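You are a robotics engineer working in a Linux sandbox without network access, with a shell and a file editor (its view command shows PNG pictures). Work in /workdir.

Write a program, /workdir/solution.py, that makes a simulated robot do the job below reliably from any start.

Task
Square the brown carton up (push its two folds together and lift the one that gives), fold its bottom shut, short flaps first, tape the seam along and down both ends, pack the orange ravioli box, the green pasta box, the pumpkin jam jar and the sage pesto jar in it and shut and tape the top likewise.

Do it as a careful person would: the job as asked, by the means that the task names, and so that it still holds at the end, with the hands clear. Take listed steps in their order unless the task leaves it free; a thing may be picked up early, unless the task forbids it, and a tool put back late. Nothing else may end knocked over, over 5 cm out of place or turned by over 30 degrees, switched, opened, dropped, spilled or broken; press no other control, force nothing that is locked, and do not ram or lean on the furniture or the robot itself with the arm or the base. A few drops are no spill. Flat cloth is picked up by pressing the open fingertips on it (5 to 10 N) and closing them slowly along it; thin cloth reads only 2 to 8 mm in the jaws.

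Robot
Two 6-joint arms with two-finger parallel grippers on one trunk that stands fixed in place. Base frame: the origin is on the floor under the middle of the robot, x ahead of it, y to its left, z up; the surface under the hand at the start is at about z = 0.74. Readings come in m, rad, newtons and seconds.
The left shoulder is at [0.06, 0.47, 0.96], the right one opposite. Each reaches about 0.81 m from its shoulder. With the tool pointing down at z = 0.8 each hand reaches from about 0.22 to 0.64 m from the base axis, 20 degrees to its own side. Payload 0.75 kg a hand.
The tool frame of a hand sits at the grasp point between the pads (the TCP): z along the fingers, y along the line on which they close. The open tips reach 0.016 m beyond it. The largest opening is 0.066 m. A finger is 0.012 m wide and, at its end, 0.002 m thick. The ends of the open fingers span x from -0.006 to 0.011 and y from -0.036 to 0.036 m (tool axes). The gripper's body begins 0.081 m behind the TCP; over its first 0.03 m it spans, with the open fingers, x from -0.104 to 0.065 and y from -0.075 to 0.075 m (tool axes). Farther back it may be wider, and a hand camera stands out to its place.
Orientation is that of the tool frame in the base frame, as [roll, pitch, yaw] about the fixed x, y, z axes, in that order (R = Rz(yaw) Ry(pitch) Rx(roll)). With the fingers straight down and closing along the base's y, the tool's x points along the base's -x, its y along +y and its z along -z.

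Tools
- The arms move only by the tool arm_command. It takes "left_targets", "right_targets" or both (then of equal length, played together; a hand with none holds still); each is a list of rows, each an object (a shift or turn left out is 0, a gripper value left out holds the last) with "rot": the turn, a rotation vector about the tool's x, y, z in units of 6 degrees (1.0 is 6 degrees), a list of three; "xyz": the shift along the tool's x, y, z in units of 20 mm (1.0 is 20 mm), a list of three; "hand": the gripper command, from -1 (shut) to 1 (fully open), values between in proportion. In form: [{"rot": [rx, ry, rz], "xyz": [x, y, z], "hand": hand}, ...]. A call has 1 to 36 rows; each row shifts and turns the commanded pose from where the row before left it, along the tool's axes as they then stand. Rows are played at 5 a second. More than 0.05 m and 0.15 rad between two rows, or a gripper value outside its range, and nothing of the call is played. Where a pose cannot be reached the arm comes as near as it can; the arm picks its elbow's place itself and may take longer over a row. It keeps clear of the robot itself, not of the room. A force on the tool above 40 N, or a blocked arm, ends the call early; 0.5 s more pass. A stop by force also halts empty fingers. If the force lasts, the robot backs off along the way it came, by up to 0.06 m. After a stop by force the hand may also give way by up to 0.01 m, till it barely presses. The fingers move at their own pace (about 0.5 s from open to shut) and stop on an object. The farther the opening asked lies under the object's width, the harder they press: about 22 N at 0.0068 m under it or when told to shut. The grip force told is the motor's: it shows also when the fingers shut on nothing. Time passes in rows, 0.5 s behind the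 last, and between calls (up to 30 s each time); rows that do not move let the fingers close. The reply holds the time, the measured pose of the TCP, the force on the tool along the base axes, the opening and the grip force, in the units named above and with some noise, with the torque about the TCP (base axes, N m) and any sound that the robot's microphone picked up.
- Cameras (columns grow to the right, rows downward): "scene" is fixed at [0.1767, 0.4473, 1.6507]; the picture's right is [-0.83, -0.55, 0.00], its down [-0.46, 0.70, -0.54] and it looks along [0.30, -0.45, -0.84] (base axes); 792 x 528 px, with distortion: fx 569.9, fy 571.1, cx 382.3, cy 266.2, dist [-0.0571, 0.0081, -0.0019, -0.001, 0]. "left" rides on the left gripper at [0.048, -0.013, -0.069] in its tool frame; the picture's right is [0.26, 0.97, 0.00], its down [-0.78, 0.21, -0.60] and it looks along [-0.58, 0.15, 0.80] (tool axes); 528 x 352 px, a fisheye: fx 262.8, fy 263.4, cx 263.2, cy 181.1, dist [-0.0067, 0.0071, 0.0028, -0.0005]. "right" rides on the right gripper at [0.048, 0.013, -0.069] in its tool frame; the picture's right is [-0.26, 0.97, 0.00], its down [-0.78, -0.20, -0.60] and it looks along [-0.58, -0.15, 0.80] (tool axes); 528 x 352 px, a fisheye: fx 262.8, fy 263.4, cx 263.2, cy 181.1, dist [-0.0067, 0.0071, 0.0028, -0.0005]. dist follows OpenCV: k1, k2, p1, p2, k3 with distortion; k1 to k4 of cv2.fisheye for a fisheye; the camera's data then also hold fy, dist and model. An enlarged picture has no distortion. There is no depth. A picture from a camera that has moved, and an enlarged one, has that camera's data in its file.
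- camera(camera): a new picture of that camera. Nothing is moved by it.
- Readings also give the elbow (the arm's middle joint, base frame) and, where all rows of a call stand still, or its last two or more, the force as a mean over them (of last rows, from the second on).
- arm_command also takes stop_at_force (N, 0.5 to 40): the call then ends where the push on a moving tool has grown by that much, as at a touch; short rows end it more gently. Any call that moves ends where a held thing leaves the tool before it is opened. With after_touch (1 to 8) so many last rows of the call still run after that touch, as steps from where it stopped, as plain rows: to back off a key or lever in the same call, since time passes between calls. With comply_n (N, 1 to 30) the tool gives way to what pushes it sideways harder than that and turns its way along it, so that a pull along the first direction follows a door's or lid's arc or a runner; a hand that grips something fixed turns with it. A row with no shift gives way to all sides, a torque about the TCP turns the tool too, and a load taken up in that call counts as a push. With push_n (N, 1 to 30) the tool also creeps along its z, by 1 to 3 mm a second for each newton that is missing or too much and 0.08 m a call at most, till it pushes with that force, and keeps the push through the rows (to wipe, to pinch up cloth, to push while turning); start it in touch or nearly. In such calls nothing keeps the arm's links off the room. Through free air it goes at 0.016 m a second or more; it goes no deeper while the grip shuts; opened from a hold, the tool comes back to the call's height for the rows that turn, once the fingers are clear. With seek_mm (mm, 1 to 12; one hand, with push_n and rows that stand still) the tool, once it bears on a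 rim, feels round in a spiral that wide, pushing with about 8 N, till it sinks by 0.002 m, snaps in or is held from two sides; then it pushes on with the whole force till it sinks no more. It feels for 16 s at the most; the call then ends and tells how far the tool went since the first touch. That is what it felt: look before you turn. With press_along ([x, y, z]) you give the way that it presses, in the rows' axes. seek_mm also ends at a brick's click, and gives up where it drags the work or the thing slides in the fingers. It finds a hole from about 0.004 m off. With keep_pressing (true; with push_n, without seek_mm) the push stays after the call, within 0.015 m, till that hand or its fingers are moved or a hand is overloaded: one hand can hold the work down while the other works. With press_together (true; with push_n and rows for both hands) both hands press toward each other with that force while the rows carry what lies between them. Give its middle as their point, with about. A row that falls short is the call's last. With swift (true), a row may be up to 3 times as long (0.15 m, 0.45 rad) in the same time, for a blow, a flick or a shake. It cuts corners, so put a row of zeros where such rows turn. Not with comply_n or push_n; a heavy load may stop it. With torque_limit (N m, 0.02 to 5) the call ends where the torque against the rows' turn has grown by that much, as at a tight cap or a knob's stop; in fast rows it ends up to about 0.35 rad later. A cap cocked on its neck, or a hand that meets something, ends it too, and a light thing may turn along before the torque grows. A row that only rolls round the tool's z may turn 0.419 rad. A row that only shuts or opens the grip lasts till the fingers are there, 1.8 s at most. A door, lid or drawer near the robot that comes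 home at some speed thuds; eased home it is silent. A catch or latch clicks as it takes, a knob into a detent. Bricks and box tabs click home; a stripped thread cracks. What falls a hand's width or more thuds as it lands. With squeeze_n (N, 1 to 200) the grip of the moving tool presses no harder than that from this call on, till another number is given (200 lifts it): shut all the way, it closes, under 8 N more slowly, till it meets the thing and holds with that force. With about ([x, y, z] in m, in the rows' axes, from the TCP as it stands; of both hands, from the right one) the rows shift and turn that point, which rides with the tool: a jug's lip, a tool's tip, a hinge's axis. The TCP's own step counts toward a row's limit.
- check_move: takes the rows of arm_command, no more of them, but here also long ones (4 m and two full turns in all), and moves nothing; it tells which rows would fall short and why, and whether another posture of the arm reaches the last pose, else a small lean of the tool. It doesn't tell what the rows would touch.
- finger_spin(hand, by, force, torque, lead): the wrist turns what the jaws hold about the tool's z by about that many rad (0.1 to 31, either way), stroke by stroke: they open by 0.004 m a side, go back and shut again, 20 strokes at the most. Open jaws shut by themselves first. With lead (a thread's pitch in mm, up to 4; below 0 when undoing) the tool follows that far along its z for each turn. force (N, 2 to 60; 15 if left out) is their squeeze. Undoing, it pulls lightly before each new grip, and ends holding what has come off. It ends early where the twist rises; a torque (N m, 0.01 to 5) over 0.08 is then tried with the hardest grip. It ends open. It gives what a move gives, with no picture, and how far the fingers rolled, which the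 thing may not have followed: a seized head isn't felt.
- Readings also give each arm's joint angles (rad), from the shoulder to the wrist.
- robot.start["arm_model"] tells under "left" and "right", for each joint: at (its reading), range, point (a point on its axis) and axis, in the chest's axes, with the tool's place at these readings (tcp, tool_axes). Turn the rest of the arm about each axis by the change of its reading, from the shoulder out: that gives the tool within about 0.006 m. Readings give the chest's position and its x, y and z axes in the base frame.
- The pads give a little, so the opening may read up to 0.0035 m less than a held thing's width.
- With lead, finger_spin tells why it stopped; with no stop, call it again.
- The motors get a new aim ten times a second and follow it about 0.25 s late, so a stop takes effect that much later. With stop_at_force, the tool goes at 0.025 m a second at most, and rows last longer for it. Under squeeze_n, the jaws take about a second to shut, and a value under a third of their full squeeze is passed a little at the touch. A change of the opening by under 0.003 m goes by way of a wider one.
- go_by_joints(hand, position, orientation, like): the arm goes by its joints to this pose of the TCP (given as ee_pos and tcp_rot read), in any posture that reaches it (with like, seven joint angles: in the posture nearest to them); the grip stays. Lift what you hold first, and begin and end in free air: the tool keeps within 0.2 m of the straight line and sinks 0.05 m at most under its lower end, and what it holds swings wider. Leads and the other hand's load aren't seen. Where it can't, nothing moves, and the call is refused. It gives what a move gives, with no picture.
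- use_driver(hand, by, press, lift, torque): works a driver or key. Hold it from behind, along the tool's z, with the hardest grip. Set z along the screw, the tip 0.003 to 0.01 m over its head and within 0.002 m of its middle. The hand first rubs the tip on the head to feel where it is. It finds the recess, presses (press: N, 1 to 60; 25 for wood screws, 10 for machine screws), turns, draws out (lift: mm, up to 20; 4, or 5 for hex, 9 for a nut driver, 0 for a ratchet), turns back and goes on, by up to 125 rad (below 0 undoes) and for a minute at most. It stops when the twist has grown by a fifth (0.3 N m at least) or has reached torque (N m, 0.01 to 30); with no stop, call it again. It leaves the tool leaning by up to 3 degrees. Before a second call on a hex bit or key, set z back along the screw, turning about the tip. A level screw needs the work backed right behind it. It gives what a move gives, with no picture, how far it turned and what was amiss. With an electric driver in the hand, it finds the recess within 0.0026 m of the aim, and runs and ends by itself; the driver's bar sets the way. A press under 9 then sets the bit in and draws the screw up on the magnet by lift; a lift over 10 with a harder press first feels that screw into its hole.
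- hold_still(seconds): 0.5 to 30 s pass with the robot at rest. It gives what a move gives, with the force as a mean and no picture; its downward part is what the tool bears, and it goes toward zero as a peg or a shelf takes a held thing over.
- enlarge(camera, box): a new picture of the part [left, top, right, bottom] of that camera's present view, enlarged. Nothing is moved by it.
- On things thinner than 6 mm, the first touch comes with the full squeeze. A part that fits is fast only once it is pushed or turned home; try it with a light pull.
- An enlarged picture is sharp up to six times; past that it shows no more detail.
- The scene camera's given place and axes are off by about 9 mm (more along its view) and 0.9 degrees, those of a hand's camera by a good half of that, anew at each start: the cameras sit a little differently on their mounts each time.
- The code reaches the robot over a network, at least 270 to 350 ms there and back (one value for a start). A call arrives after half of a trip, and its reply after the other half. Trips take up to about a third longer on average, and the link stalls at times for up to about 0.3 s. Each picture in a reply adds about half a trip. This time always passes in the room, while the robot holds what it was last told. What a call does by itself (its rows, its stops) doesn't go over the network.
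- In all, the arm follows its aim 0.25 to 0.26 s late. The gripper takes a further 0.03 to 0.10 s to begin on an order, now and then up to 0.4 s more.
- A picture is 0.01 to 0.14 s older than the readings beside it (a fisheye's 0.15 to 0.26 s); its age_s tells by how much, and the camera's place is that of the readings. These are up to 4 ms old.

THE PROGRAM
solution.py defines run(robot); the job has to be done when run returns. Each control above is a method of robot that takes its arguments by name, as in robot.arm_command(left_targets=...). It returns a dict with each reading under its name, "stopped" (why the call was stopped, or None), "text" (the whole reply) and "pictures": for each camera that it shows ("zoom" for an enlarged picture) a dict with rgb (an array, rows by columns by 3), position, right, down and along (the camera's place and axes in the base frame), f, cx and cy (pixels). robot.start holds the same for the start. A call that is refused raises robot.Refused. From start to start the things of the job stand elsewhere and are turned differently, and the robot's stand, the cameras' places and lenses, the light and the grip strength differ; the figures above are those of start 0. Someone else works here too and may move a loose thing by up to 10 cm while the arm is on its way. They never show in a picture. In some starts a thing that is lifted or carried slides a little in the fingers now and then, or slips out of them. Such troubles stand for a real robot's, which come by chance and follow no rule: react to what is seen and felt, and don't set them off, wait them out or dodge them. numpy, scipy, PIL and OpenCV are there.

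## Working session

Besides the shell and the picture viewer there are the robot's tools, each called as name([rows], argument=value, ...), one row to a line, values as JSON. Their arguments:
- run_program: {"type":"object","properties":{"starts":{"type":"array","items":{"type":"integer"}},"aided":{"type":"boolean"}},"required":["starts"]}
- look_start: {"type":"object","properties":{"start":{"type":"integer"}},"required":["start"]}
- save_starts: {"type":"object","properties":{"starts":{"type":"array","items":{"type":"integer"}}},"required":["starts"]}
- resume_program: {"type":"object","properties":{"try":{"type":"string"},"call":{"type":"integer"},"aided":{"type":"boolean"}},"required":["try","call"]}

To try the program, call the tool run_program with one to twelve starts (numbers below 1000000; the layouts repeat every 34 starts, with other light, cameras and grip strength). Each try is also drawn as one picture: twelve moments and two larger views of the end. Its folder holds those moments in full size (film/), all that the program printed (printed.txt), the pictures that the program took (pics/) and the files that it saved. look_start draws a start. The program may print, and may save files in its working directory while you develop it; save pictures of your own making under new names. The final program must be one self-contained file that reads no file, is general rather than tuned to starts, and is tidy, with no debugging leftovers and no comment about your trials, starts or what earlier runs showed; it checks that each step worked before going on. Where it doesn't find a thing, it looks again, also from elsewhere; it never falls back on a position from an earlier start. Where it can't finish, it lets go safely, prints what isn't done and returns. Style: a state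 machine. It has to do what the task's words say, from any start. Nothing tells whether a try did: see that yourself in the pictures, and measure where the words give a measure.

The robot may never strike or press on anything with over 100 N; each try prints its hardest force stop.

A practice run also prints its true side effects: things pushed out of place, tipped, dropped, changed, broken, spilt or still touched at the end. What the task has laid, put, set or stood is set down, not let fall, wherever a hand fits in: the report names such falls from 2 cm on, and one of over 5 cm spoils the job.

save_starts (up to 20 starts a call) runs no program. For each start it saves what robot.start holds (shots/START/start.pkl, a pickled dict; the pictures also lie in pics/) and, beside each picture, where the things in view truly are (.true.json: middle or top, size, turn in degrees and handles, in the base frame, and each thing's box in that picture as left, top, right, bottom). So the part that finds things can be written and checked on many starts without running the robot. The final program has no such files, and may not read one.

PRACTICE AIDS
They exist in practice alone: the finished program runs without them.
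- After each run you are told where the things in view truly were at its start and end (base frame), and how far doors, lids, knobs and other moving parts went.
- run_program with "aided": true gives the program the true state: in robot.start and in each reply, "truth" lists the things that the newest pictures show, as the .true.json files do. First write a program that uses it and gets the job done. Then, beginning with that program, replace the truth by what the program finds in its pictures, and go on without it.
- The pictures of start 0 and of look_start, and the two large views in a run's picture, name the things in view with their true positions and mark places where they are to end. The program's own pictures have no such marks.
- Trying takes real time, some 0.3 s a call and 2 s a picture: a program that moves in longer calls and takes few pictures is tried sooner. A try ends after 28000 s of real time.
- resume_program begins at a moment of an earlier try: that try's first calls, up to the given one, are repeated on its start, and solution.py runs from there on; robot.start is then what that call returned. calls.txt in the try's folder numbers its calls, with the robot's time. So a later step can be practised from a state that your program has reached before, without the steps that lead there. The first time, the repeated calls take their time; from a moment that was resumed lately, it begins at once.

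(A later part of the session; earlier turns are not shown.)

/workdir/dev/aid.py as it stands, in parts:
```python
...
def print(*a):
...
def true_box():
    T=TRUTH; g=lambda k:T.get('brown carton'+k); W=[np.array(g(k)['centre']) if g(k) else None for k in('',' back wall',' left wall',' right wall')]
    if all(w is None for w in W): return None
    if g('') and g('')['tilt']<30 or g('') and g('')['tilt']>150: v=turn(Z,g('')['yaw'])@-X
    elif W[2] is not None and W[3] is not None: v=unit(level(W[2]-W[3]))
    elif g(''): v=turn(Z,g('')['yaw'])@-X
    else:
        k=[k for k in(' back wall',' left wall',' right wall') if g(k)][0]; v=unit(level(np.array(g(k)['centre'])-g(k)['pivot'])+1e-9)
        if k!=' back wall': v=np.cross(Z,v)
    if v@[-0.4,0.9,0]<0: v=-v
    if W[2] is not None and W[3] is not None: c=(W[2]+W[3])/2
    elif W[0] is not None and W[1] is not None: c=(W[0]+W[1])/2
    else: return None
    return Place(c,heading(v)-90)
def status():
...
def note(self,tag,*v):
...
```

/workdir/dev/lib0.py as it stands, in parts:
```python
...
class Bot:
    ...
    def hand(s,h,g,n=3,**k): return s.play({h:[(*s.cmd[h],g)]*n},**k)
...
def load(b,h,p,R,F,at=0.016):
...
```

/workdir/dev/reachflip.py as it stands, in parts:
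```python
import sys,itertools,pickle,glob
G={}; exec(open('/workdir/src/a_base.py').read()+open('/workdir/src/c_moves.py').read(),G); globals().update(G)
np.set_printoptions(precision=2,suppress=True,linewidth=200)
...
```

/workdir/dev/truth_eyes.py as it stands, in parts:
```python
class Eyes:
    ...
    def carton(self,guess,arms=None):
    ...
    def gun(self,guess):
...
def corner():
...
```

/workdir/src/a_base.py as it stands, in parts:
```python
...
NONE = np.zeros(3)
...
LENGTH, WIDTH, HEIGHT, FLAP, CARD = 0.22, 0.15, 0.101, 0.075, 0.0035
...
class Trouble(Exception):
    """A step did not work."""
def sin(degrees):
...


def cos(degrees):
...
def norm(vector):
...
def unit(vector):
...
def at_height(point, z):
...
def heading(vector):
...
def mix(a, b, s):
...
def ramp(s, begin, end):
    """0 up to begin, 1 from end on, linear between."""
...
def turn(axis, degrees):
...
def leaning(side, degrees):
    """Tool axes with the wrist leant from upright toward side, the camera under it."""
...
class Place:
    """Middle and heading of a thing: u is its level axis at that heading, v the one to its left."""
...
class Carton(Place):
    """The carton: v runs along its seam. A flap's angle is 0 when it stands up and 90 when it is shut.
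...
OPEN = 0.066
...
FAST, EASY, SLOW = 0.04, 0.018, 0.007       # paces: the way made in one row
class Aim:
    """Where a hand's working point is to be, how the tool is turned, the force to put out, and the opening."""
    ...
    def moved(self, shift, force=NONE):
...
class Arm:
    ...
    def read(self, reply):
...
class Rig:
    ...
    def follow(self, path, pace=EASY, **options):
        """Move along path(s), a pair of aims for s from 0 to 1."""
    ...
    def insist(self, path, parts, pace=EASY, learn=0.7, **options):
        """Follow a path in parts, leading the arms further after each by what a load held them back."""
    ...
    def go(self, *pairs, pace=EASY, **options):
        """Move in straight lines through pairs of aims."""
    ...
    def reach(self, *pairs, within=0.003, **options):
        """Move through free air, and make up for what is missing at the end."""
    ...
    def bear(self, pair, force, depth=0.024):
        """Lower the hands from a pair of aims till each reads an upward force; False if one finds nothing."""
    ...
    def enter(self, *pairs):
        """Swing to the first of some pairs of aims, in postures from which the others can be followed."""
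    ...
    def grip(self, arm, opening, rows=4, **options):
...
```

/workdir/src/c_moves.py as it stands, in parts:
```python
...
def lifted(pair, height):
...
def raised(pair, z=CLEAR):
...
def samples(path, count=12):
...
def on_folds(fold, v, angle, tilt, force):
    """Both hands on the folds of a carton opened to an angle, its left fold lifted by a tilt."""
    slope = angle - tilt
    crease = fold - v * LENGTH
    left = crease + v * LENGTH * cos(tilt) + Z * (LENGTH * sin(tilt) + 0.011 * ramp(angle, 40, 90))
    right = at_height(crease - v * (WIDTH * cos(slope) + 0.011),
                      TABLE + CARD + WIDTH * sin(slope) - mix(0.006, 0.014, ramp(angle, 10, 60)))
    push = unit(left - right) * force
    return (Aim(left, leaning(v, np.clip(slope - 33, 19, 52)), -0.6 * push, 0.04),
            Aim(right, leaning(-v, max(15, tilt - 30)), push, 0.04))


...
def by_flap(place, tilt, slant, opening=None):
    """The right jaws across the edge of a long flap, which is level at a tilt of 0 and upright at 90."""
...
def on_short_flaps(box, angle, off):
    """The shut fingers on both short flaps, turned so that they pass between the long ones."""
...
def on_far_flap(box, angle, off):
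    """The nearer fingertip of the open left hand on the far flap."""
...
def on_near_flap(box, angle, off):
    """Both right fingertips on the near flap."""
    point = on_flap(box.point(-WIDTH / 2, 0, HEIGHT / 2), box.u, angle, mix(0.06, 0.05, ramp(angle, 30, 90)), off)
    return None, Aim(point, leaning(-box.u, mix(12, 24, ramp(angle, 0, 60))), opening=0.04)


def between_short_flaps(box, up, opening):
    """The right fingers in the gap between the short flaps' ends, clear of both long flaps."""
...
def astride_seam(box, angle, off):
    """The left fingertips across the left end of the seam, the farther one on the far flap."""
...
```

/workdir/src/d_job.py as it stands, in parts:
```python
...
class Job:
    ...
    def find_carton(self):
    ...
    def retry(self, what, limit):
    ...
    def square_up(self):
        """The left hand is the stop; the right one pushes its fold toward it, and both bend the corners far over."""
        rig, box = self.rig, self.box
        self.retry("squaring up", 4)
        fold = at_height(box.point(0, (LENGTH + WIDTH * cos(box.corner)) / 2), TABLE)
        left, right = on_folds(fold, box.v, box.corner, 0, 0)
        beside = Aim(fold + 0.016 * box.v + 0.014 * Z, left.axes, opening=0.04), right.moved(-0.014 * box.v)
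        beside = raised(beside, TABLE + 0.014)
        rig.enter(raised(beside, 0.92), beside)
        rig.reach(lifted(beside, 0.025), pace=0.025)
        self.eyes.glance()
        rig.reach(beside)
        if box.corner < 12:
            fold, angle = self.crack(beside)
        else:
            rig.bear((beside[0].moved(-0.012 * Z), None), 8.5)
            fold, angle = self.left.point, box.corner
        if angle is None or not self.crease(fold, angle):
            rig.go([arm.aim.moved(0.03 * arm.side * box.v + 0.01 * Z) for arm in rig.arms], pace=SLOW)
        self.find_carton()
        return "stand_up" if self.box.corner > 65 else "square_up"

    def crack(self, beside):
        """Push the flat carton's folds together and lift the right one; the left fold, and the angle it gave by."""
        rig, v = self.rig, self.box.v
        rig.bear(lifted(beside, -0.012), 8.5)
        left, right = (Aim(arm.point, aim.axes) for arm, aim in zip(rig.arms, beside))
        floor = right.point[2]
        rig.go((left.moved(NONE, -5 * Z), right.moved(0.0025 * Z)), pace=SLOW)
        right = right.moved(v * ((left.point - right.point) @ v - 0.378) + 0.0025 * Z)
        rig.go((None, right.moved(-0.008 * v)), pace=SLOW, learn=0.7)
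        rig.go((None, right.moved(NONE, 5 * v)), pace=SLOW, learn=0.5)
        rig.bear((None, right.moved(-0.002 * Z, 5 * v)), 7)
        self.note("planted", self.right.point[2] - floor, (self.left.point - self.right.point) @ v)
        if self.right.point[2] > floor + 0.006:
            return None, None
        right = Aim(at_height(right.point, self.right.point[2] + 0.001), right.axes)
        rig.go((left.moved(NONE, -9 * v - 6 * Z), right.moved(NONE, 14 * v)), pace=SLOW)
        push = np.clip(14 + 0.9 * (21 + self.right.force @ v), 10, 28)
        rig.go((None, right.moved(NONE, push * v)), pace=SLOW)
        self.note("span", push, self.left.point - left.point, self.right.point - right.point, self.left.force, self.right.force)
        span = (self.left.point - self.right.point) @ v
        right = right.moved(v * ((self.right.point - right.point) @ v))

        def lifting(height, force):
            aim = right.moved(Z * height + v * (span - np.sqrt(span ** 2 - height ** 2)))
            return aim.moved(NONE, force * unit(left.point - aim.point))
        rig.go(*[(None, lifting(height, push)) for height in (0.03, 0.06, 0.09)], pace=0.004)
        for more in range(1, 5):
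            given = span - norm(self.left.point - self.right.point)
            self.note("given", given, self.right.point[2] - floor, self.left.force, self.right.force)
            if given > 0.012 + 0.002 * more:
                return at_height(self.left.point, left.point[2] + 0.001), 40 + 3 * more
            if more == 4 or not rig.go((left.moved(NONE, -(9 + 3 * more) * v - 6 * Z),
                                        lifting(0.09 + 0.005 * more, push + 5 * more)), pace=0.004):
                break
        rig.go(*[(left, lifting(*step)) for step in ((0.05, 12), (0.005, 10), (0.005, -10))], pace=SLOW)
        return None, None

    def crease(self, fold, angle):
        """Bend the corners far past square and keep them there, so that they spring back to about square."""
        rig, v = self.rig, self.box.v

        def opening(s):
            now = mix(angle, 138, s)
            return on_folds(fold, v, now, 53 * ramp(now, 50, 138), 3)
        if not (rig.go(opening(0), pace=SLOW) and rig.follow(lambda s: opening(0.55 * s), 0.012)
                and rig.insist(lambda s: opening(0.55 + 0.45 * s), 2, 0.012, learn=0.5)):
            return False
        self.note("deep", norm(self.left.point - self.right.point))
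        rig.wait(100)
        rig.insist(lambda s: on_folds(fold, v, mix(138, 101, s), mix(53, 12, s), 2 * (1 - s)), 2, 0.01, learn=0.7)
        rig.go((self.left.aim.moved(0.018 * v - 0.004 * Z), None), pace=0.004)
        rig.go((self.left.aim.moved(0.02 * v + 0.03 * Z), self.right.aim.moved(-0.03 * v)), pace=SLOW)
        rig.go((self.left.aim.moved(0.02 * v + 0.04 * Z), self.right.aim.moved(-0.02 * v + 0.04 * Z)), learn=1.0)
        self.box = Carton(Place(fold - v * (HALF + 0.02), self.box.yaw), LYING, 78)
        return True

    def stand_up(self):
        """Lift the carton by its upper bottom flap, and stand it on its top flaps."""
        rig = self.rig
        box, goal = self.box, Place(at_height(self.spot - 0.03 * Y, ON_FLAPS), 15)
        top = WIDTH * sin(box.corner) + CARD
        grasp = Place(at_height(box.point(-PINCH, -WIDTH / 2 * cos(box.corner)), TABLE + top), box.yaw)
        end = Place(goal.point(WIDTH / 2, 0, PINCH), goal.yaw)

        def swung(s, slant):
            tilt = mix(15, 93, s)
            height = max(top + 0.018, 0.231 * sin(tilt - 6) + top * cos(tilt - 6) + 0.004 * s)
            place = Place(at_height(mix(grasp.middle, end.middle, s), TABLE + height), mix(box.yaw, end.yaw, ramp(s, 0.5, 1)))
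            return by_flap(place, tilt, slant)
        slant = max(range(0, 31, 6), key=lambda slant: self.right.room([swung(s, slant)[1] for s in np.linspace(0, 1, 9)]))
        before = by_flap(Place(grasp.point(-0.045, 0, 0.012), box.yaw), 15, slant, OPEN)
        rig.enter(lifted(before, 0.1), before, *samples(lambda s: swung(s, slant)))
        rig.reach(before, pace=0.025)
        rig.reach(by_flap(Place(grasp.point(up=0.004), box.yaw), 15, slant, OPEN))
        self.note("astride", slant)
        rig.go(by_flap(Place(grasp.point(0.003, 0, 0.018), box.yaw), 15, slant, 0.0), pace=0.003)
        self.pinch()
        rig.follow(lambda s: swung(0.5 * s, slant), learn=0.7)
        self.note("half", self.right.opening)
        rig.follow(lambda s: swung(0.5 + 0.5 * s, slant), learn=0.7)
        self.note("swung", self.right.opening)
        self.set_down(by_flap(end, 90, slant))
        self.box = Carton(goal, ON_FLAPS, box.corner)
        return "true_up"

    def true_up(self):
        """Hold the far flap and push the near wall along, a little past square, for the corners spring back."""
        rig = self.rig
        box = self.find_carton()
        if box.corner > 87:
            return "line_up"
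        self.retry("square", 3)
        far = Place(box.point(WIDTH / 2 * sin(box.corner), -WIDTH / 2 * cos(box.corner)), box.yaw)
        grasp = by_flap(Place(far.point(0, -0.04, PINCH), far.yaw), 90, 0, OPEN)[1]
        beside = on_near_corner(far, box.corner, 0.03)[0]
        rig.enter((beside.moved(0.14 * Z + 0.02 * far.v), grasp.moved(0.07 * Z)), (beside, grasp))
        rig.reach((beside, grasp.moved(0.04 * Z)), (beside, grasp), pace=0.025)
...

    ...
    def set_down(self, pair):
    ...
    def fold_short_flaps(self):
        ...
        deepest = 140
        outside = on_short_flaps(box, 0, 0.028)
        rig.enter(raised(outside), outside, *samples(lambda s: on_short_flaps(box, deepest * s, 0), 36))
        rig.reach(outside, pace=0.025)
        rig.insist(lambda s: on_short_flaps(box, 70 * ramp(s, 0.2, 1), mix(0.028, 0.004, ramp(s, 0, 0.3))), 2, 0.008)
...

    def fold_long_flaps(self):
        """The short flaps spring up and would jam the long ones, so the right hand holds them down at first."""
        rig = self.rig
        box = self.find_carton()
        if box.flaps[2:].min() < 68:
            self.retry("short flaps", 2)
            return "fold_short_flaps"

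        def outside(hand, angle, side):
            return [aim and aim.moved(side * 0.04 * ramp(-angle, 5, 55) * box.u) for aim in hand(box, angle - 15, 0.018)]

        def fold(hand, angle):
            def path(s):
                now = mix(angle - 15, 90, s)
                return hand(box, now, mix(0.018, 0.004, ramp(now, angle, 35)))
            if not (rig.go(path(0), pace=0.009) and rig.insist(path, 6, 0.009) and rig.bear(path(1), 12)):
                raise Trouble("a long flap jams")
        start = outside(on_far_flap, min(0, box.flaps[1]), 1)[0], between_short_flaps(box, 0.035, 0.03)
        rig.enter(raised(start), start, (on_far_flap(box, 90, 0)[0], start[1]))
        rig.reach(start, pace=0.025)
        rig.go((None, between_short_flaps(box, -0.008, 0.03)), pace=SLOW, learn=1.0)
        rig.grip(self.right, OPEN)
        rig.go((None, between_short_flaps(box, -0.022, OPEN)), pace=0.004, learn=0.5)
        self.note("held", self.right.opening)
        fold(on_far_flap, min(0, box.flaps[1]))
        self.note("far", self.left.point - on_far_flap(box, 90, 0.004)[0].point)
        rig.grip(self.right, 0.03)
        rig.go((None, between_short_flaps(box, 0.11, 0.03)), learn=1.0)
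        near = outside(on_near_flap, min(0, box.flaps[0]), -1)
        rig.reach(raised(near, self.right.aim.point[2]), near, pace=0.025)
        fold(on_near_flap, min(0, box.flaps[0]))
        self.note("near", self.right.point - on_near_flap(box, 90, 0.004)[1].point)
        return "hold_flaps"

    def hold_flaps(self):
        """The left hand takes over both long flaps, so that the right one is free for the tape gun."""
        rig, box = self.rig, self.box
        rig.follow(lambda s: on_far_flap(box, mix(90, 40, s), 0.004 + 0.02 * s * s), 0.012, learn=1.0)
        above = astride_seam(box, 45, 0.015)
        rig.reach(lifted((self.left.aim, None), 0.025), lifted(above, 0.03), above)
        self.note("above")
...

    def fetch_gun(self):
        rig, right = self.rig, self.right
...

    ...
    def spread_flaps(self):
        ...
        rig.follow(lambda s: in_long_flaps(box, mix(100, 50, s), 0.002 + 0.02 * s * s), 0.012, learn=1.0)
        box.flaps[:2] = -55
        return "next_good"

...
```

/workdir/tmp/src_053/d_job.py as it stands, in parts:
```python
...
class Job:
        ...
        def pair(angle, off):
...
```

View /workdir/tmp/a.png

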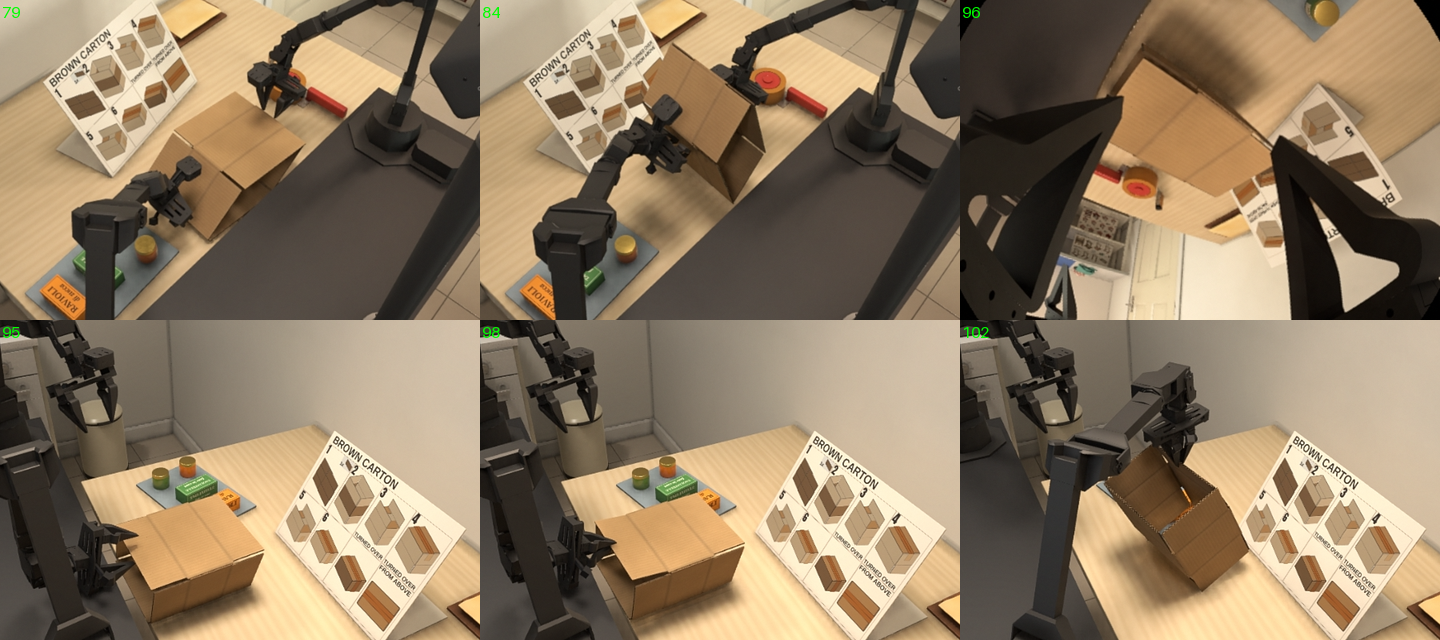

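```bash
cd /workdir
python3 - <<'E'
import re
p='src/c_moves.py'; s=open(p).read()
s=s.replace("mix(0.006, 0.014, ramp(angle, 10, 60)))","mix(0.006, 0.03, ramp(angle, 10, 80)))")
s=s.replace("np.clip(slope - 33, 19, 52)","np.clip(slope - 33, 22, 52)")
s=s.replace('''leaning(-box.u, mix(12, 24, ramp(angle, 0, 60))), opening=0.04)
''','''leaning(-box.u, mix(12, 24, ramp(angle, 0, 60))), opening=OPEN)


def at_far_wall(box, gap, force=0.0):
    """The nearer finger of the open left hand as a stop behind the carton."""
    point = box.point(WIDTH / 2 + CARD + 0.043 + gap, 0.02, HEIGHT / 2 - 0.018)
    return Aim(point, leaning(box.v, 36), -force * box.u, OPEN)
''')
open(p,'w').write(s)
p='src/d_job.py'; s=open(p).read()
a=s.index("    def crack(self"); b=s.index("    def crease(self")
s=s[:a]+'''    def crack(self, beside):
        """Push the flat carton's folds together and lift the right one; the left fold, and the angle it gave by."""
        rig, v = self.rig, self.box.v
        if not rig.bear(lifted(beside, -0.012), 8.5):
            return None, None
        left, right = (Aim(arm.point, aim.axes) for arm, aim in zip(rig.arms, beside))
        floor = right.point[2]
        rig.go((left.moved(NONE, -5 * Z), right.moved(0.006 * Z)), pace=SLOW)
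        rig.reach((None, right.moved(0.0038 * Z)), within=0.002)
        right = right.moved(v * ((left.point - right.point) @ v - 0.378) + 0.0038 * Z)
        for _ in range(3):
            rig.go((None, right.moved(-0.008 * v)), pace=SLOW, learn=0.7)
            rig.go((None, right.moved(NONE, 5 * v)), pace=SLOW, learn=0.7)
            self.note("planted", self.right.point[2] - floor, (self.left.point - self.right.point) @ v)
            if abs(self.right.point[2] - floor - 0.004) < 0.002:
                break
        rig.go((left.moved(NONE, -9 * v - 6 * Z), right.moved(NONE, 14 * v)), pace=SLOW)
        push = np.clip(14 + 0.9 * (21 + self.right.force @ v), 10, 26)
        rig.go((None, right.moved(NONE, push * v)), pace=SLOW)
        self.note("span", push, self.left.point - left.point, self.right.point - right.point, self.left.force, self.right.force)
        span = (self.left.point - self.right.point) @ v
        right = right.moved(v * ((self.right.point - right.point) @ v))

        def lifting(height, more, leans=(0, 0)):
            point = right.point + Z * height + v * (span - np.sqrt(span ** 2 - height ** 2))
            return (Aim(left.point, turn(self.box.u, leans[0]) @ left.axes, -(9 + 0.6 * more) * v - 6 * Z),
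                    Aim(point, turn(self.box.u, leans[1]) @ right.axes, (push + more) * unit(left.point - point)))
        for more in (0, 5, 9):
            rocking = [lifting(0.025, more, leans) for leans in ((0, 0), (5, -7), (5, 7), (-3, -7), (-3, 7)) if more]
            if not rig.go(*rocking, *[lifting(height, more) for height in (0.03, 0.06, 0.095)], pace=0.004):
                break
            given = span - norm(self.left.point - self.right.point)
            self.note("given", given, self.right.point[2] - floor, self.left.force, self.right.force)
            if given > 0.009 and self.left.point[2] < left.point[2] + 0.006:
                return at_height(self.left.point, left.point[2] + 0.001), 40
        rig.go(*[(left, lifting(*step)[1]) for step in ((0.05, -8), (0.005, -10), (0.005, -push - 10))], pace=SLOW)
        return None, None

'''+s[b:]
s=s.replace("beside = Aim(fold + 0.016 * box.v","beside = Aim(fold + 0.013 * box.v")
s=s.replace('''        return "stand_up" if self.box.corner > 65 else "square_up"''','''        return "stand_up" if self.box.corner > 60 else "square_up" if self.box.corner > 12 else "draw_near"''')
s=s.replace('''            tilt = mix(15, 93, s)
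            height = max(top + 0.018, 0.231 * sin(tilt - 6) + top * cos(tilt - 6) + 0.004 * s)
''','''            tilt = mix(15, 95, s)
            height = max(top + 0.018, 0.231 * sin(min(tilt - 6, 58)) + top * cos(min(tilt - 6, 58)) + 0.006 * s)
''')
s=s.replace('''        self.set_down(by_flap(end, 90, slant))
        self.box = Carton(goal''','''        rig.go(lifted(by_flap(end, 93, slant), 0.012), pace=0.01, learn=0.7)
        self.set_down(by_flap(end, 90, slant))
        self.box = Carton(goal''')
a=s.index("    def fold_long_flaps(self"); b=s.index("    def fetch_gun(self")
s=s[:a]+'''    def fold_long_flaps(self):
        """The short flaps spring up and would jam the far one, so the right hand holds them down meanwhile."""
        rig = self.rig
        box = self.find_carton()
        if box.flaps[1] > 30:
            return "fold_near_flap"
        if box.flaps[2:].min() < 68:
            self.retry("short flaps", 2)
            return "fold_short_flaps"
        far = min(0, box.flaps[1])
        start = outside(on_far_flap, box, far)[0], between_short_flaps(box, 0.035, 0.03)
        rig.enter(raised(start), start, (on_far_flap(box, 90, 0)[0], start[1]))
        rig.reach(start, pace=0.025)
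        rig.go((None, between_short_flaps(box, -0.006, 0.03)), pace=SLOW, learn=1.0)
        for up, opening, learn in ((-0.023, 0.053, 0.8), (-0.024, 0.056, 0.8), (-0.024, OPEN, 0.5)):
            rig.go((None, between_short_flaps(box, up, opening)), pace=0.004, learn=learn)
            self.note("held", self.right.opening, self.right.force, self.right.point - self.right.aim.point)
        self.fold(lambda angle, off: on_far_flap(box, angle, off), far)
        self.note("far", self.left.point - on_far_flap(box, 90, 0.004)[0].point)
        rig.grip(self.right, 0.03)
        rig.go((None, between_short_flaps(box, 0.11, 0.03)), learn=1.0)
        rig.follow(lambda s: on_far_flap(box, mix(90, 35, s), 0.004 + 0.02 * s * s), 0.012, learn=1.0)
        box.flaps[1:] = 50, 87, 87
        return "fold_long_flaps"

    def fold(self, pair, angle):
        """Shut a long flap that stands at an angle, with the hands at pair(angle, distance from the flap)."""
        def path(s):
            now = mix(angle - 15, 90, s)
            return pair(now, mix(0.018, 0.004, ramp(now, angle, max(35, angle + 10))))
        if not (self.rig.go(path(0), pace=0.009) and self.rig.insist(path, 6, 0.009)):
            raise Trouble("a long flap jams")

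    def fold_near_flap(self):
        """The left hand keeps the light carton from sliding away."""
        rig, box = self.rig, self.box
        near = min(0, box.flaps[0])
        start = at_far_wall(box, 0.015), outside(on_near_flap, box, near)[1]
        rig.enter(raised(start), start, (start[0], on_near_flap(box, 90, 0)[1]))
        rig.reach(start, pace=0.025)
        self.fold(lambda angle, off: (at_far_wall(box, 0, 5 * ramp(angle, near, 25) * ramp(angle, 80, 40)),
                                      on_near_flap(box, angle, off)[1]), near)
        rig.bear(on_near_flap(box, 90, 0.004), 11)
        self.note("near", self.right.point - on_near_flap(box, 90, 0.004)[1].point)
        return "hold_flaps"

    def hold_flaps(self):
        """The left hand takes over both long flaps, so that the right one is free for the tape gun."""
        rig, box = self.rig, self.box
        above = astride_seam(box, 25, 0.015)
        rig.reach((at_far_wall(box, 0.012), None), (at_far_wall(box, 0.012).moved(0.1 * Z), None), lifted(above, 0.025), above)
        self.note("above")
        rig.insist(lambda s: astride_seam(box, mix(25, 90, s), mix(0.015, 0.007, ramp(s, 0, 0.3))), 3, SLOW)
        rig.bear(astride_seam(box, 90, 0.007), 14)
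        rig.go((None, self.right.aim.moved(0.04 * Z)), pace=0.01, learn=1.0)
        box.flaps[:] = 90
        self.box = self.eyes.carton(box, [self.right])
        if self.box.flaps[:2].min() < 78:
            raise Trouble("the long flaps are not shut")
        return "fetch_gun"

'''+s[b:]
s=s.replace('''        self.fold(lambda angle, off: on_far_flap(box, angle, off), far)
''','''        self.fold(lambda angle, off: on_far_flap(box, angle, off), far)
        rig.bear(on_far_flap(box, 90, 0.004), 10)
''')
s=s.replace('''        box = self.find_carton()
        if box.flaps[1] > 30:''','''        self.retry("long flaps", 8)
        box = self.find_carton()
        if box.flaps[1] > 28:''')
open(p,'w').write(s)
p='src/c_moves.py'; s=open(p).read()
s=s.replace('''def at_far_wall(''','''def outside(hand, box, angle):
    """A hand well outside its long flap, which stands at an angle."""
    return [aim and aim.moved(side * 0.04 * ramp(-angle, 5, 55) * box.u)
            for aim, side in zip(hand(box, angle - 15, 0.018), (1, -1))]


def at_far_wall(''')
open(p,'w').write(s)
p='src/d_job.py'; s=open(p).read()
s=s.replace('''        outside = on_short_flaps(box, 0, 0.028)
        rig.enter(raised(outside), outside, *samples(lambda s: on_short_flaps(box, deepest * s, 0), 36))
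        rig.reach(outside, pace=0.025)''','''        wide = on_short_flaps(box, 0, 0.028)
        rig.enter(raised(wide), wide, *samples(lambda s: on_short_flaps(box, deepest * s, 0), 36))
        rig.reach(wide, pace=0.025)''')
open(p,'w').write(s)
p='dev/aid.py'; s=open(p).read()
s=s.replace('''    else: return None
    return Place(c,heading(v)-90)''','''    elif W[0] is not None and g('')['tilt']<10:
        a=corner(); c=W[0]-v*0.075*cos(a)+Z*(0.075*sin(a)+0.0018)
    elif W[1] is not None and corner()<10: c=W[1]+v*0.075-Z*0.005
    elif W[2] is not None and corner()<10: c=W[2]-v*0.11-Z*0.002
    else: return None
    return Place(c,heading(v)-90)''')
open(p,'w').write(s)
E
python3 - <<'E'
import pickle
for r in ('054_start0','054_start24'):
    L=pickle.load(open(f'/workdir/runs/{r}/log.pkl','rb'))['log']
    for e in L:
        if e[1]=='camera': print(r,e[2],[t['name'].replace('brown carton','') for t in e[3]['truth']])
E
cat dev/fake_eyes.py
```

```text
054_start0 {'camera': 'left'} ['orange ravioli box', ' inside', 'green pasta box', 'pumpkin jam jar', 'sage pesto jar', ' left bottom flap', ' front bottom flap', ' back bottom flap', ' left wall']
054_start0 {'camera': 'right'} ['orange ravioli box', ' inside', 'green pasta box', 'pumpkin jam jar', 'sage pesto jar', ' left bottom flap', ' front bottom flap', ' back bottom flap', ' left wall']
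054_start0 {'camera': 'scene'} ['', 'orange ravioli box', ' inside', 'green pasta box', 'pumpkin jam jar', 'sage pesto jar', ' left bottom flap', ' front bottom flap', ' back bottom flap', ' left wall']
054_start24 {'camera': 'left'} ['', 'orange ravioli box', ' inside', 'green pasta box', 'pumpkin jam jar', 'sage pesto jar', ' left bottom flap', ' left wall', ' front bottom flap', ' left top flap', ' back bottom flap']
054_start24 {'camera': 'right'} ['', 'orange ravioli box', ' inside', 'green pasta box', 'pumpkin jam jar', 'sage pesto jar', ' left bottom flap', ' left wall', ' front bottom flap', ' left top flap', ' back bottom flap']
054_start24 {'camera': 'scene'} ['', 'orange ravioli box', ' inside', 'green pasta box', 'pumpkin jam jar', 'sage pesto jar', ' left bottom flap', ' left wall', ' front bottom flap', ' left top flap', ' back bottom flap']
Job.note=lambda *a:None
import sys
def _bg(self):
    self.look([0.43,0.2,0.76],[0.42,-0.52,0.77],distance=0.45)
    t=FAKE.T.get('gift board',{'centre':[.5,.22,0],'yaw':0}); g=FAKE.T.get('red tape gun',{'centre':[0.45,-0.48,0.769],'yaw':12}); return Place(at_height(t['centre'],TABLE),t['yaw']),Place(g['centre'],g['yaw'])
def _carton(self,g,arms=None):
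    self.look(*[g.middle+0.02*Z if a in (arms or self.rig.arms) else None for a in self.rig.arms]); n=sys._getframe(2).f_code.co_name
    if n=='survey':
        t=FAKE.T['brown carton left wall']; b=FAKE.T['brown carton back wall']; v=unit(level(np.array(t['centre'])-b['centre'])); return Carton(Place(np.array(t['centre'])-0.11*v,heading(v)-90),LYING,2)
    if n=='true_up': g.corner=90 if hasattr(self,'k') else 80; self.k=1
    return g
Eyes.board_and_gun=_bg; Eyes.carton=_carton
Rig.bear=lambda self,pair,*a:self.go(pair)
Eyes.gun=lambda self,g:(self.look(None,g.middle,distance=0.36),g)[1]
Eyes.gun_in_hand=lambda self,*a:Hold(turn(Z,180)@turn(Y,47)@np.diag([-1.,1,-1]),[0.137,0.044,0.135])
Eyes.table_edge=lambda self,flat:min(0.31,flat.middle[0]-0.15)
def _goods(self,names,board):
    self.look(board.point(0,-0.04,0.03),None,distance=0.42,scene=False); self.rig.enter((resting(self.rig.left),None))
    G={n:Good(n,FAKE.T[n]['centre'],FAKE.T[n]['yaw']) for n in names}
    G.update({n:g for n,g in RELAID.items() if n in names}); return G
RELAID={}; _cr=choose_relay
def choose_relay(*a):
    g,r=_cr(*a); RELAID[g.name]=g; return g,r
Eyes.goods=_goods; Eyes.good=lambda self,g,arm:g
```

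```bash
cd /workdir && sed -i 's/^    if n==.true_up.: g.corner/    if n=="fold_short_flaps": g.flaps[:2]=0\n&/' dev/fake_eyes.py && python3 - <<'E'
p='/workdir/src/d_job.py'; s=open(p).read()
s=s.replace("        box.flaps[:2] = -55\n","        box.flaps[:] = -55, -55, 0, 0\n")
open(p,'w').write(s)
E
./mk -t && timeout 100 python3 dev/fake.py 0 5 23 | tail -8
```

```text
FAKE 0 left flip 379 [ 1.17  0.31  1.2  -0.02  1.18  0.05]
FAKE 0 done 1603 s 829 calls == return_gun done [959] 1603s  lw=2 | [ 490 -212  746] -7 t
FAKE 5 left flip 363 [ 0.84  0.5   1.86 -1.07 -0.63  2.3 ]
FAKE 5 left flip 373 [ 1.17  0.31  1.2  -0.02  1.18  0.05]
FAKE 5 done 1592 s 822 calls == return_gun done [952] 1592s  lw=2 | [ 316 -190  746] -17 
FAKE 23 left flip 368 [ 0.84  0.5   1.86 -1.07 -0.63  2.3 ]
FAKE 23 left flip 378 [ 1.17  0.31  1.2  -0.02  1.18  0.05]
FAKE 23 done 1611 s 831 calls == return_gun done [961] 1611s  lw=2 | [ 355 -335  746] 18 t
```

run_program(starts=[0,5,9,14,19,23,24,27,3,11], aided=true)

```text
start 0: the program ran to its end; ended at 1245 s after 762 calls; force stops 3, the hardest at 60 N; side effects: pc carton back top is still touched; pc carton front top is still touched; pc gun is still touched; orange ravioli box was let fall 3 cm into its place; picture: runs/055_start0/film.png
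truly, at the start (base frame, m): brown carton middle [0.499, -0.138, 0.742], turned -97.0 degrees; orange ravioli box middle [0.463, 0.136, 0.768], turned 169.0 degrees; brown carton inside top [0.455, -0.132, 0.818], turned -97.0 degrees; green pasta box middle [0.481, 0.229, 0.768], turned 169.0 degrees; pumpkin jam jar middle [0.548, 0.323, 0.772], turned 169.0 degrees; sage pesto jar middle [0.454, 0.342, 0.772], turned 169.0 degrees; gift board middle [0.483, 0.239, 0.744], turned 169.0 degrees; brown carton left bottom flap middle [0.419, -0.092, 0.748], turned to 0.0 degrees (shut 90.0, open 0.0); brown carton front bottom flap middle [0.411, -0.127, 0.742], turned to 0.0 degrees (shut 90.0, open 0.0); brown carton back bottom flap middle [0.392, -0.275, 0.751], turned to 0.0 degrees (shut 90.0, open 0.0); brown carton left wall middle [0.503, -0.103, 0.748], turned to 2.0 degrees (shut 90.0, open 0.0); brown carton back wall middle [0.481, -0.286, 0.751], turned to 178.0 degrees (shut 90.0, open 0.0); brown carton left top flap middle [0.588, -0.113, 0.748], turned to 0.0 degrees (shut 90.0, open 0.0); brown carton front top flap middle [0.587, -0.148, 0.742], turned to 0.0 degrees (shut 90.0, open 0.0); brown carton back top flap middle [0.569, -0.297, 0.751], turned to 0.0 degrees (shut 90.0, open 0.0)
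truly, at the end (base frame, m): brown carton middle [0.469, -0.06, 0.792], turned -40.0 degrees; brown carton left top flap middle [0.364, -0.071, 0.839], turned to 89.7 degrees (shut 90.0, open 0.0); brown carton left wall middle [0.335, -0.047, 0.792], turned to 89.2 degrees (shut 90.0, open 0.0); red tape gun middle [0.602, -0.288, 0.864], turned 145.0 degrees; brown carton front top flap middle [0.445, -0.089, 0.845], turned to 87.6 degrees (shut 90.0, open 0.0); brown carton back top flap middle [0.396, -0.15, 0.843], turned to 89.7 degrees (shut 90.0, open 0.0); brown carton back wall middle [0.371, -0.179, 0.792], turned to 90.8 degrees (shut 90.0, open 0.0); brown carton right top flap middle [0.476, -0.167, 0.839], turned to 89.7 degrees (shut 90.0, open 0.0); carton leaflet middle [0.745, -0.18, 0.873], turned -90.0 degrees; brown carton right wall middle [0.506, -0.192, 0.792], turned to 89.2 degrees (shut 90.0, open 0.0); gift board middle [0.483, 0.239, 0.744], turned 169.0 degrees; fresh pasta sheet middle [0.905, -0.54, 0.768], its own corners [[0.839, -0.444, 0.766], [0.84, -0.634, 0.766], [0.969, -0.631, 0.767], [0.969, -0.447, 0.767]], 100% lying open; pasta board middle [0.905, -0.54, 0.754], turned -90.0 degrees
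truly, parts that move: brown carton left bottom flap turns from 90 (shut) to 0 (open) degrees: 0 at the start, 0 to 139.6 on the way, 89.7 at the end; brown carton front bottom flap turns from 90 (shut) to 0 (open) degrees: 0 at the start, -2.3 to 90.3 on the way, 90 at the end; brown carton back bottom flap turns from 90 (shut) to 0 (open) degrees: 0 at the start, -7.6 to 90.3 on the way, 90 at the end; brown carton left wall turns from 90 (shut) to 0 (open) degrees: 2 at the start, 2 to 135 on the way, 89.2 at the end; brown carton back wall turns from 90 (shut) to 0 (open) degrees: 178 at the start, 45 to 178 on the way, 90.8 at the end; brown carton left top flap turns from 90 (shut) to 0 (open) degrees: 0 at the start, -1.9 to 132.2 on the way, 89.7 at the end; brown carton front top flap turns from 90 (shut) to 0 (open) degrees: 0 at the start, -25.1 to 90.3 on the way, 87.6 at the end; brown carton back top flap turns from 90 (shut) to 0 (open) degrees: 0 at the start, -95.2 to 90.3 on the way, 89.7 at the end

start 5: the program ran to its end; ended at 733 s after 405 calls; force stops 1, the hardest at 40 N; side effects: none; picture: runs/055_start5/film.png
truly, at the start (base frame, m): brown carton middle [0.338, -0.119, 0.742], turned -107.0 degrees; orange ravioli box middle [0.347, 0.359, 0.768], turned 3.0 degrees; brown carton inside top [0.295, -0.106, 0.818], turned -107.0 degrees; green pasta box middle [0.352, 0.264, 0.768], turned 3.0 degrees; pumpkin jam jar middle [0.311, 0.157, 0.772], turned 3.0 degrees; sage pesto jar middle [0.407, 0.162, 0.772], turned 3.0 degrees; gift board middle [0.353, 0.254, 0.744], turned 3.0 degrees; brown carton left bottom flap middle [0.267, -0.06, 0.748], turned to 0.0 degrees (shut 90.0, open 0.0);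 brown carton left wall middle [0.348, -0.085, 0.748], turned to 2.0 degrees (shut 90.0, open 0.0); brown carton front bottom flap middle [0.253, -0.093, 0.742], turned to 0.0 degrees (shut 90.0, open 0.0); brown carton left top flap middle [0.429, -0.11, 0.748], turned to 0.0 degrees (shut 90.0, open 0.0); brown carton front top flap middle [0.423, -0.145, 0.742], turned to 0.0 degrees (shut 90.0, open 0.0); brown carton back bottom flap middle [0.209, -0.236, 0.751], turned to 0.0 degrees (shut 90.0, open 0.0); brown carton back wall middle [0.294, -0.262, 0.751], turned to 178.0 degrees (shut 90.0, open 0.0); brown carton back top flap middle [0.379, -0.288, 0.751], turned to 0.0 degrees (shut 90.0, open 0.0)
truly, at the end (base frame, m): brown carton middle [0.387, -0.216, 0.895], turned -116.0 degrees; orange ravioli box middle [0.347, 0.359, 0.768], turned 3.0 degrees; green pasta box middle [0.352, 0.264, 0.768], turned 3.0 degrees; pumpkin jam jar middle [0.311, 0.157, 0.772], turned 3.0 degrees; sage pesto jar middle [0.407, 0.162, 0.772], turned 3.0 degrees; brown carton front top flap middle [0.323, -0.185, 0.928], turned to -57.7 degrees (shut 90.0, open 0.0); brown carton left top flap middle [0.358, -0.078, 0.819], turned to 0.9 degrees (shut 90.0, open 0.0); brown carton right top flap middle [0.262, -0.279, 0.819], turned to -0.0 degrees (shut 90.0, open 0.0); brown carton left wall middle [0.435, -0.114, 0.819], turned to 90.2 degrees (shut 90.0, open 0.0); brown carton right wall middle [0.338, -0.316, 0.818], turned to 90.2 degrees (shut 90.0, open 0.0); brown carton right bottom flap middle [0.397, -0.302, 0.819], turned to 89.7 degrees (shut 90.0, open 0.0); brown carton left bottom flap middle [0.461, -0.169, 0.818], turned to 89.7 degrees (shut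 90.0, open 0.0); brown carton back top flap middle [0.307, -0.176, 0.742], turned to 0.8 degrees (shut 90.0, open 0.0); brown carton back bottom flap middle [0.433, -0.237, 0.78], turned to 90.0 degrees (shut 90.0, open 0.0); brown carton back wall middle [0.387, -0.215, 0.742], turned to 89.8 degrees (shut 90.0, open 0.0); red tape gun middle [0.384, -0.484, 0.769], turned 2.0 degrees
truly, parts that move: brown carton left bottom flap turns from 90 (shut) to 0 (open) degrees: 0 at the start, 0 to 139.5 on the way, 89.7 at the end; brown carton left wall turns from 90 (shut) to 0 (open) degrees: 2 at the start, 2 to 135 on the way, 90.2 at the end; brown carton front bottom flap turns from 90 (shut) to 0 (open) degrees: 0 at the start, -2.1 to 90.4 on the way, 89.9 at the end; brown carton left top flap turns from 90 (shut) to 0 (open) degrees: 0 at the start, -2 to 2.4 on the way, 0.9 at the end; brown carton front top flap turns from 90 (shut) to 0 (open) degrees: 0 at the start, -114.5 to 4.5 on the way, -57.7 at the end; brown carton back bottom flap turns from 90 (shut) to 0 (open) degrees: 0 at the start, -9.2 to 90.3 on the way, 90 at the end; brown carton back wall turns from 90 (shut) to 0 (open) degrees: 178 at the start, 45 to 178 on the way, 89.8 at the end; brown carton back top flap turns from 90 (shut) to 0 (open) degrees: 0 at the start, -8.6 to 1.8 on the way, 0.8 at the end

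start 9: the program ran to its end; ended at 358 s after 161 calls; force stops 2, the hardest at 49 N; side effects: pc carton right is still touched; pc carton left is still touched; pc carton left bottom is still touched; pc carton right bottom is still touched; picture: runs/055_start9/film.png
truly, at the start (base frame, m): brown carton middle [0.432, -0.074, 0.742], turned -103.0 degrees; orange ravioli box middle [0.586, 0.259, 0.768], turned -73.0 degrees; brown carton inside top [0.389, -0.064, 0.818], turned -103.0 degrees; green pasta box middle [0.495, 0.231, 0.768], turned -73.0 degrees; pumpkin jam jar middle [0.38, 0.245, 0.772], turned -73.0 degrees; sage pesto jar middle [0.409, 0.154, 0.772], turned -73.0 degrees; brown carton left bottom flap middle [0.357, -0.021, 0.748], turned to 0.0 degrees (shut 90.0, open 0.0); brown carton front bottom flap middle [0.346, -0.054, 0.742], turned to 0.0 degrees (shut 90.0, open 0.0); brown carton left wall middle [0.44, -0.04, 0.748], turned to 2.0 degrees (shut 90.0, open 0.0); brown carton back bottom flap middle [0.312, -0.2, 0.751], turned to 0.0 degrees (shut 90.0, open 0.0); brown carton left top flap middle [0.523, -0.059, 0.748], turned to 0.0 degrees (shut 90.0, open 0.0); brown carton back wall middle [0.399, -0.22, 0.751], turned to 178.0 degrees (shut 90.0, open 0.0); brown carton front top flap middle [0.519, -0.094, 0.742], turned to 0.0 degrees (shut 90.0, open 0.0); brown carton right bottom flap middle [0.308, -0.235, 0.744], turned to -0.0 degrees (shut 90.0, open 0.0); brown carton right wall middle [0.391, -0.255, 0.744], turned to 2.0 degrees (shut 90.0, open 0.0); gift board middle [0.485, 0.228, 0.744], turned -73.0 degrees
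truly, at the end (base frame, m): brown carton middle [0.266, -0.079, 0.866], turned -34.0 degrees; orange ravioli box middle [0.586, 0.26, 0.768], turned -73.0 degrees; brown carton inside top [0.306, -0.015, 0.912], turned -34.0 degrees; green pasta box middle [0.495, 0.232, 0.768], turned -73.0 degrees; pumpkin jam jar middle [0.381, 0.247, 0.772], turned -73.0 degrees; sage pesto jar middle [0.409, 0.155, 0.772], turned -73.0 degrees; brown carton right bottom flap middle [0.378, -0.067, 0.956], turned to 6.1 degrees (shut 90.0, open 0.0); brown carton front bottom flap middle [0.262, -0.079, 0.955], turned to -0.6 degrees (shut 90.0, open 0.0); brown carton right wall middle [0.385, -0.069, 0.871], turned to 103.9 degrees (shut 90.0, open 0.0); brown carton left bottom flap middle [0.212, 0.049, 0.945], turned to 27.9 degrees (shut 90.0, open 0.0); brown carton back bottom flap middle [0.317, 0.068, 0.957], turned to -5.0 degrees (shut 90.0, open 0.0); brown carton back wall middle [0.318, 0.065, 0.868], turned to 76.1 degrees (shut 90.0, open 0.0); brown carton left wall middle [0.199, 0.055, 0.863], turned to 103.9 degrees (shut 90.0, open 0.0); brown carton right top flap middle [0.388, -0.069, 0.786], turned to 0.0 degrees (shut 90.0, open 0.0); brown carton front top flap middle [0.27, -0.078, 0.777], turned to 1.5 degrees (shut 90.0, open 0.0); brown carton left top flap middle [0.202, 0.055, 0.779], turned to 0.1 degrees (shut 90.0, open 0.0)
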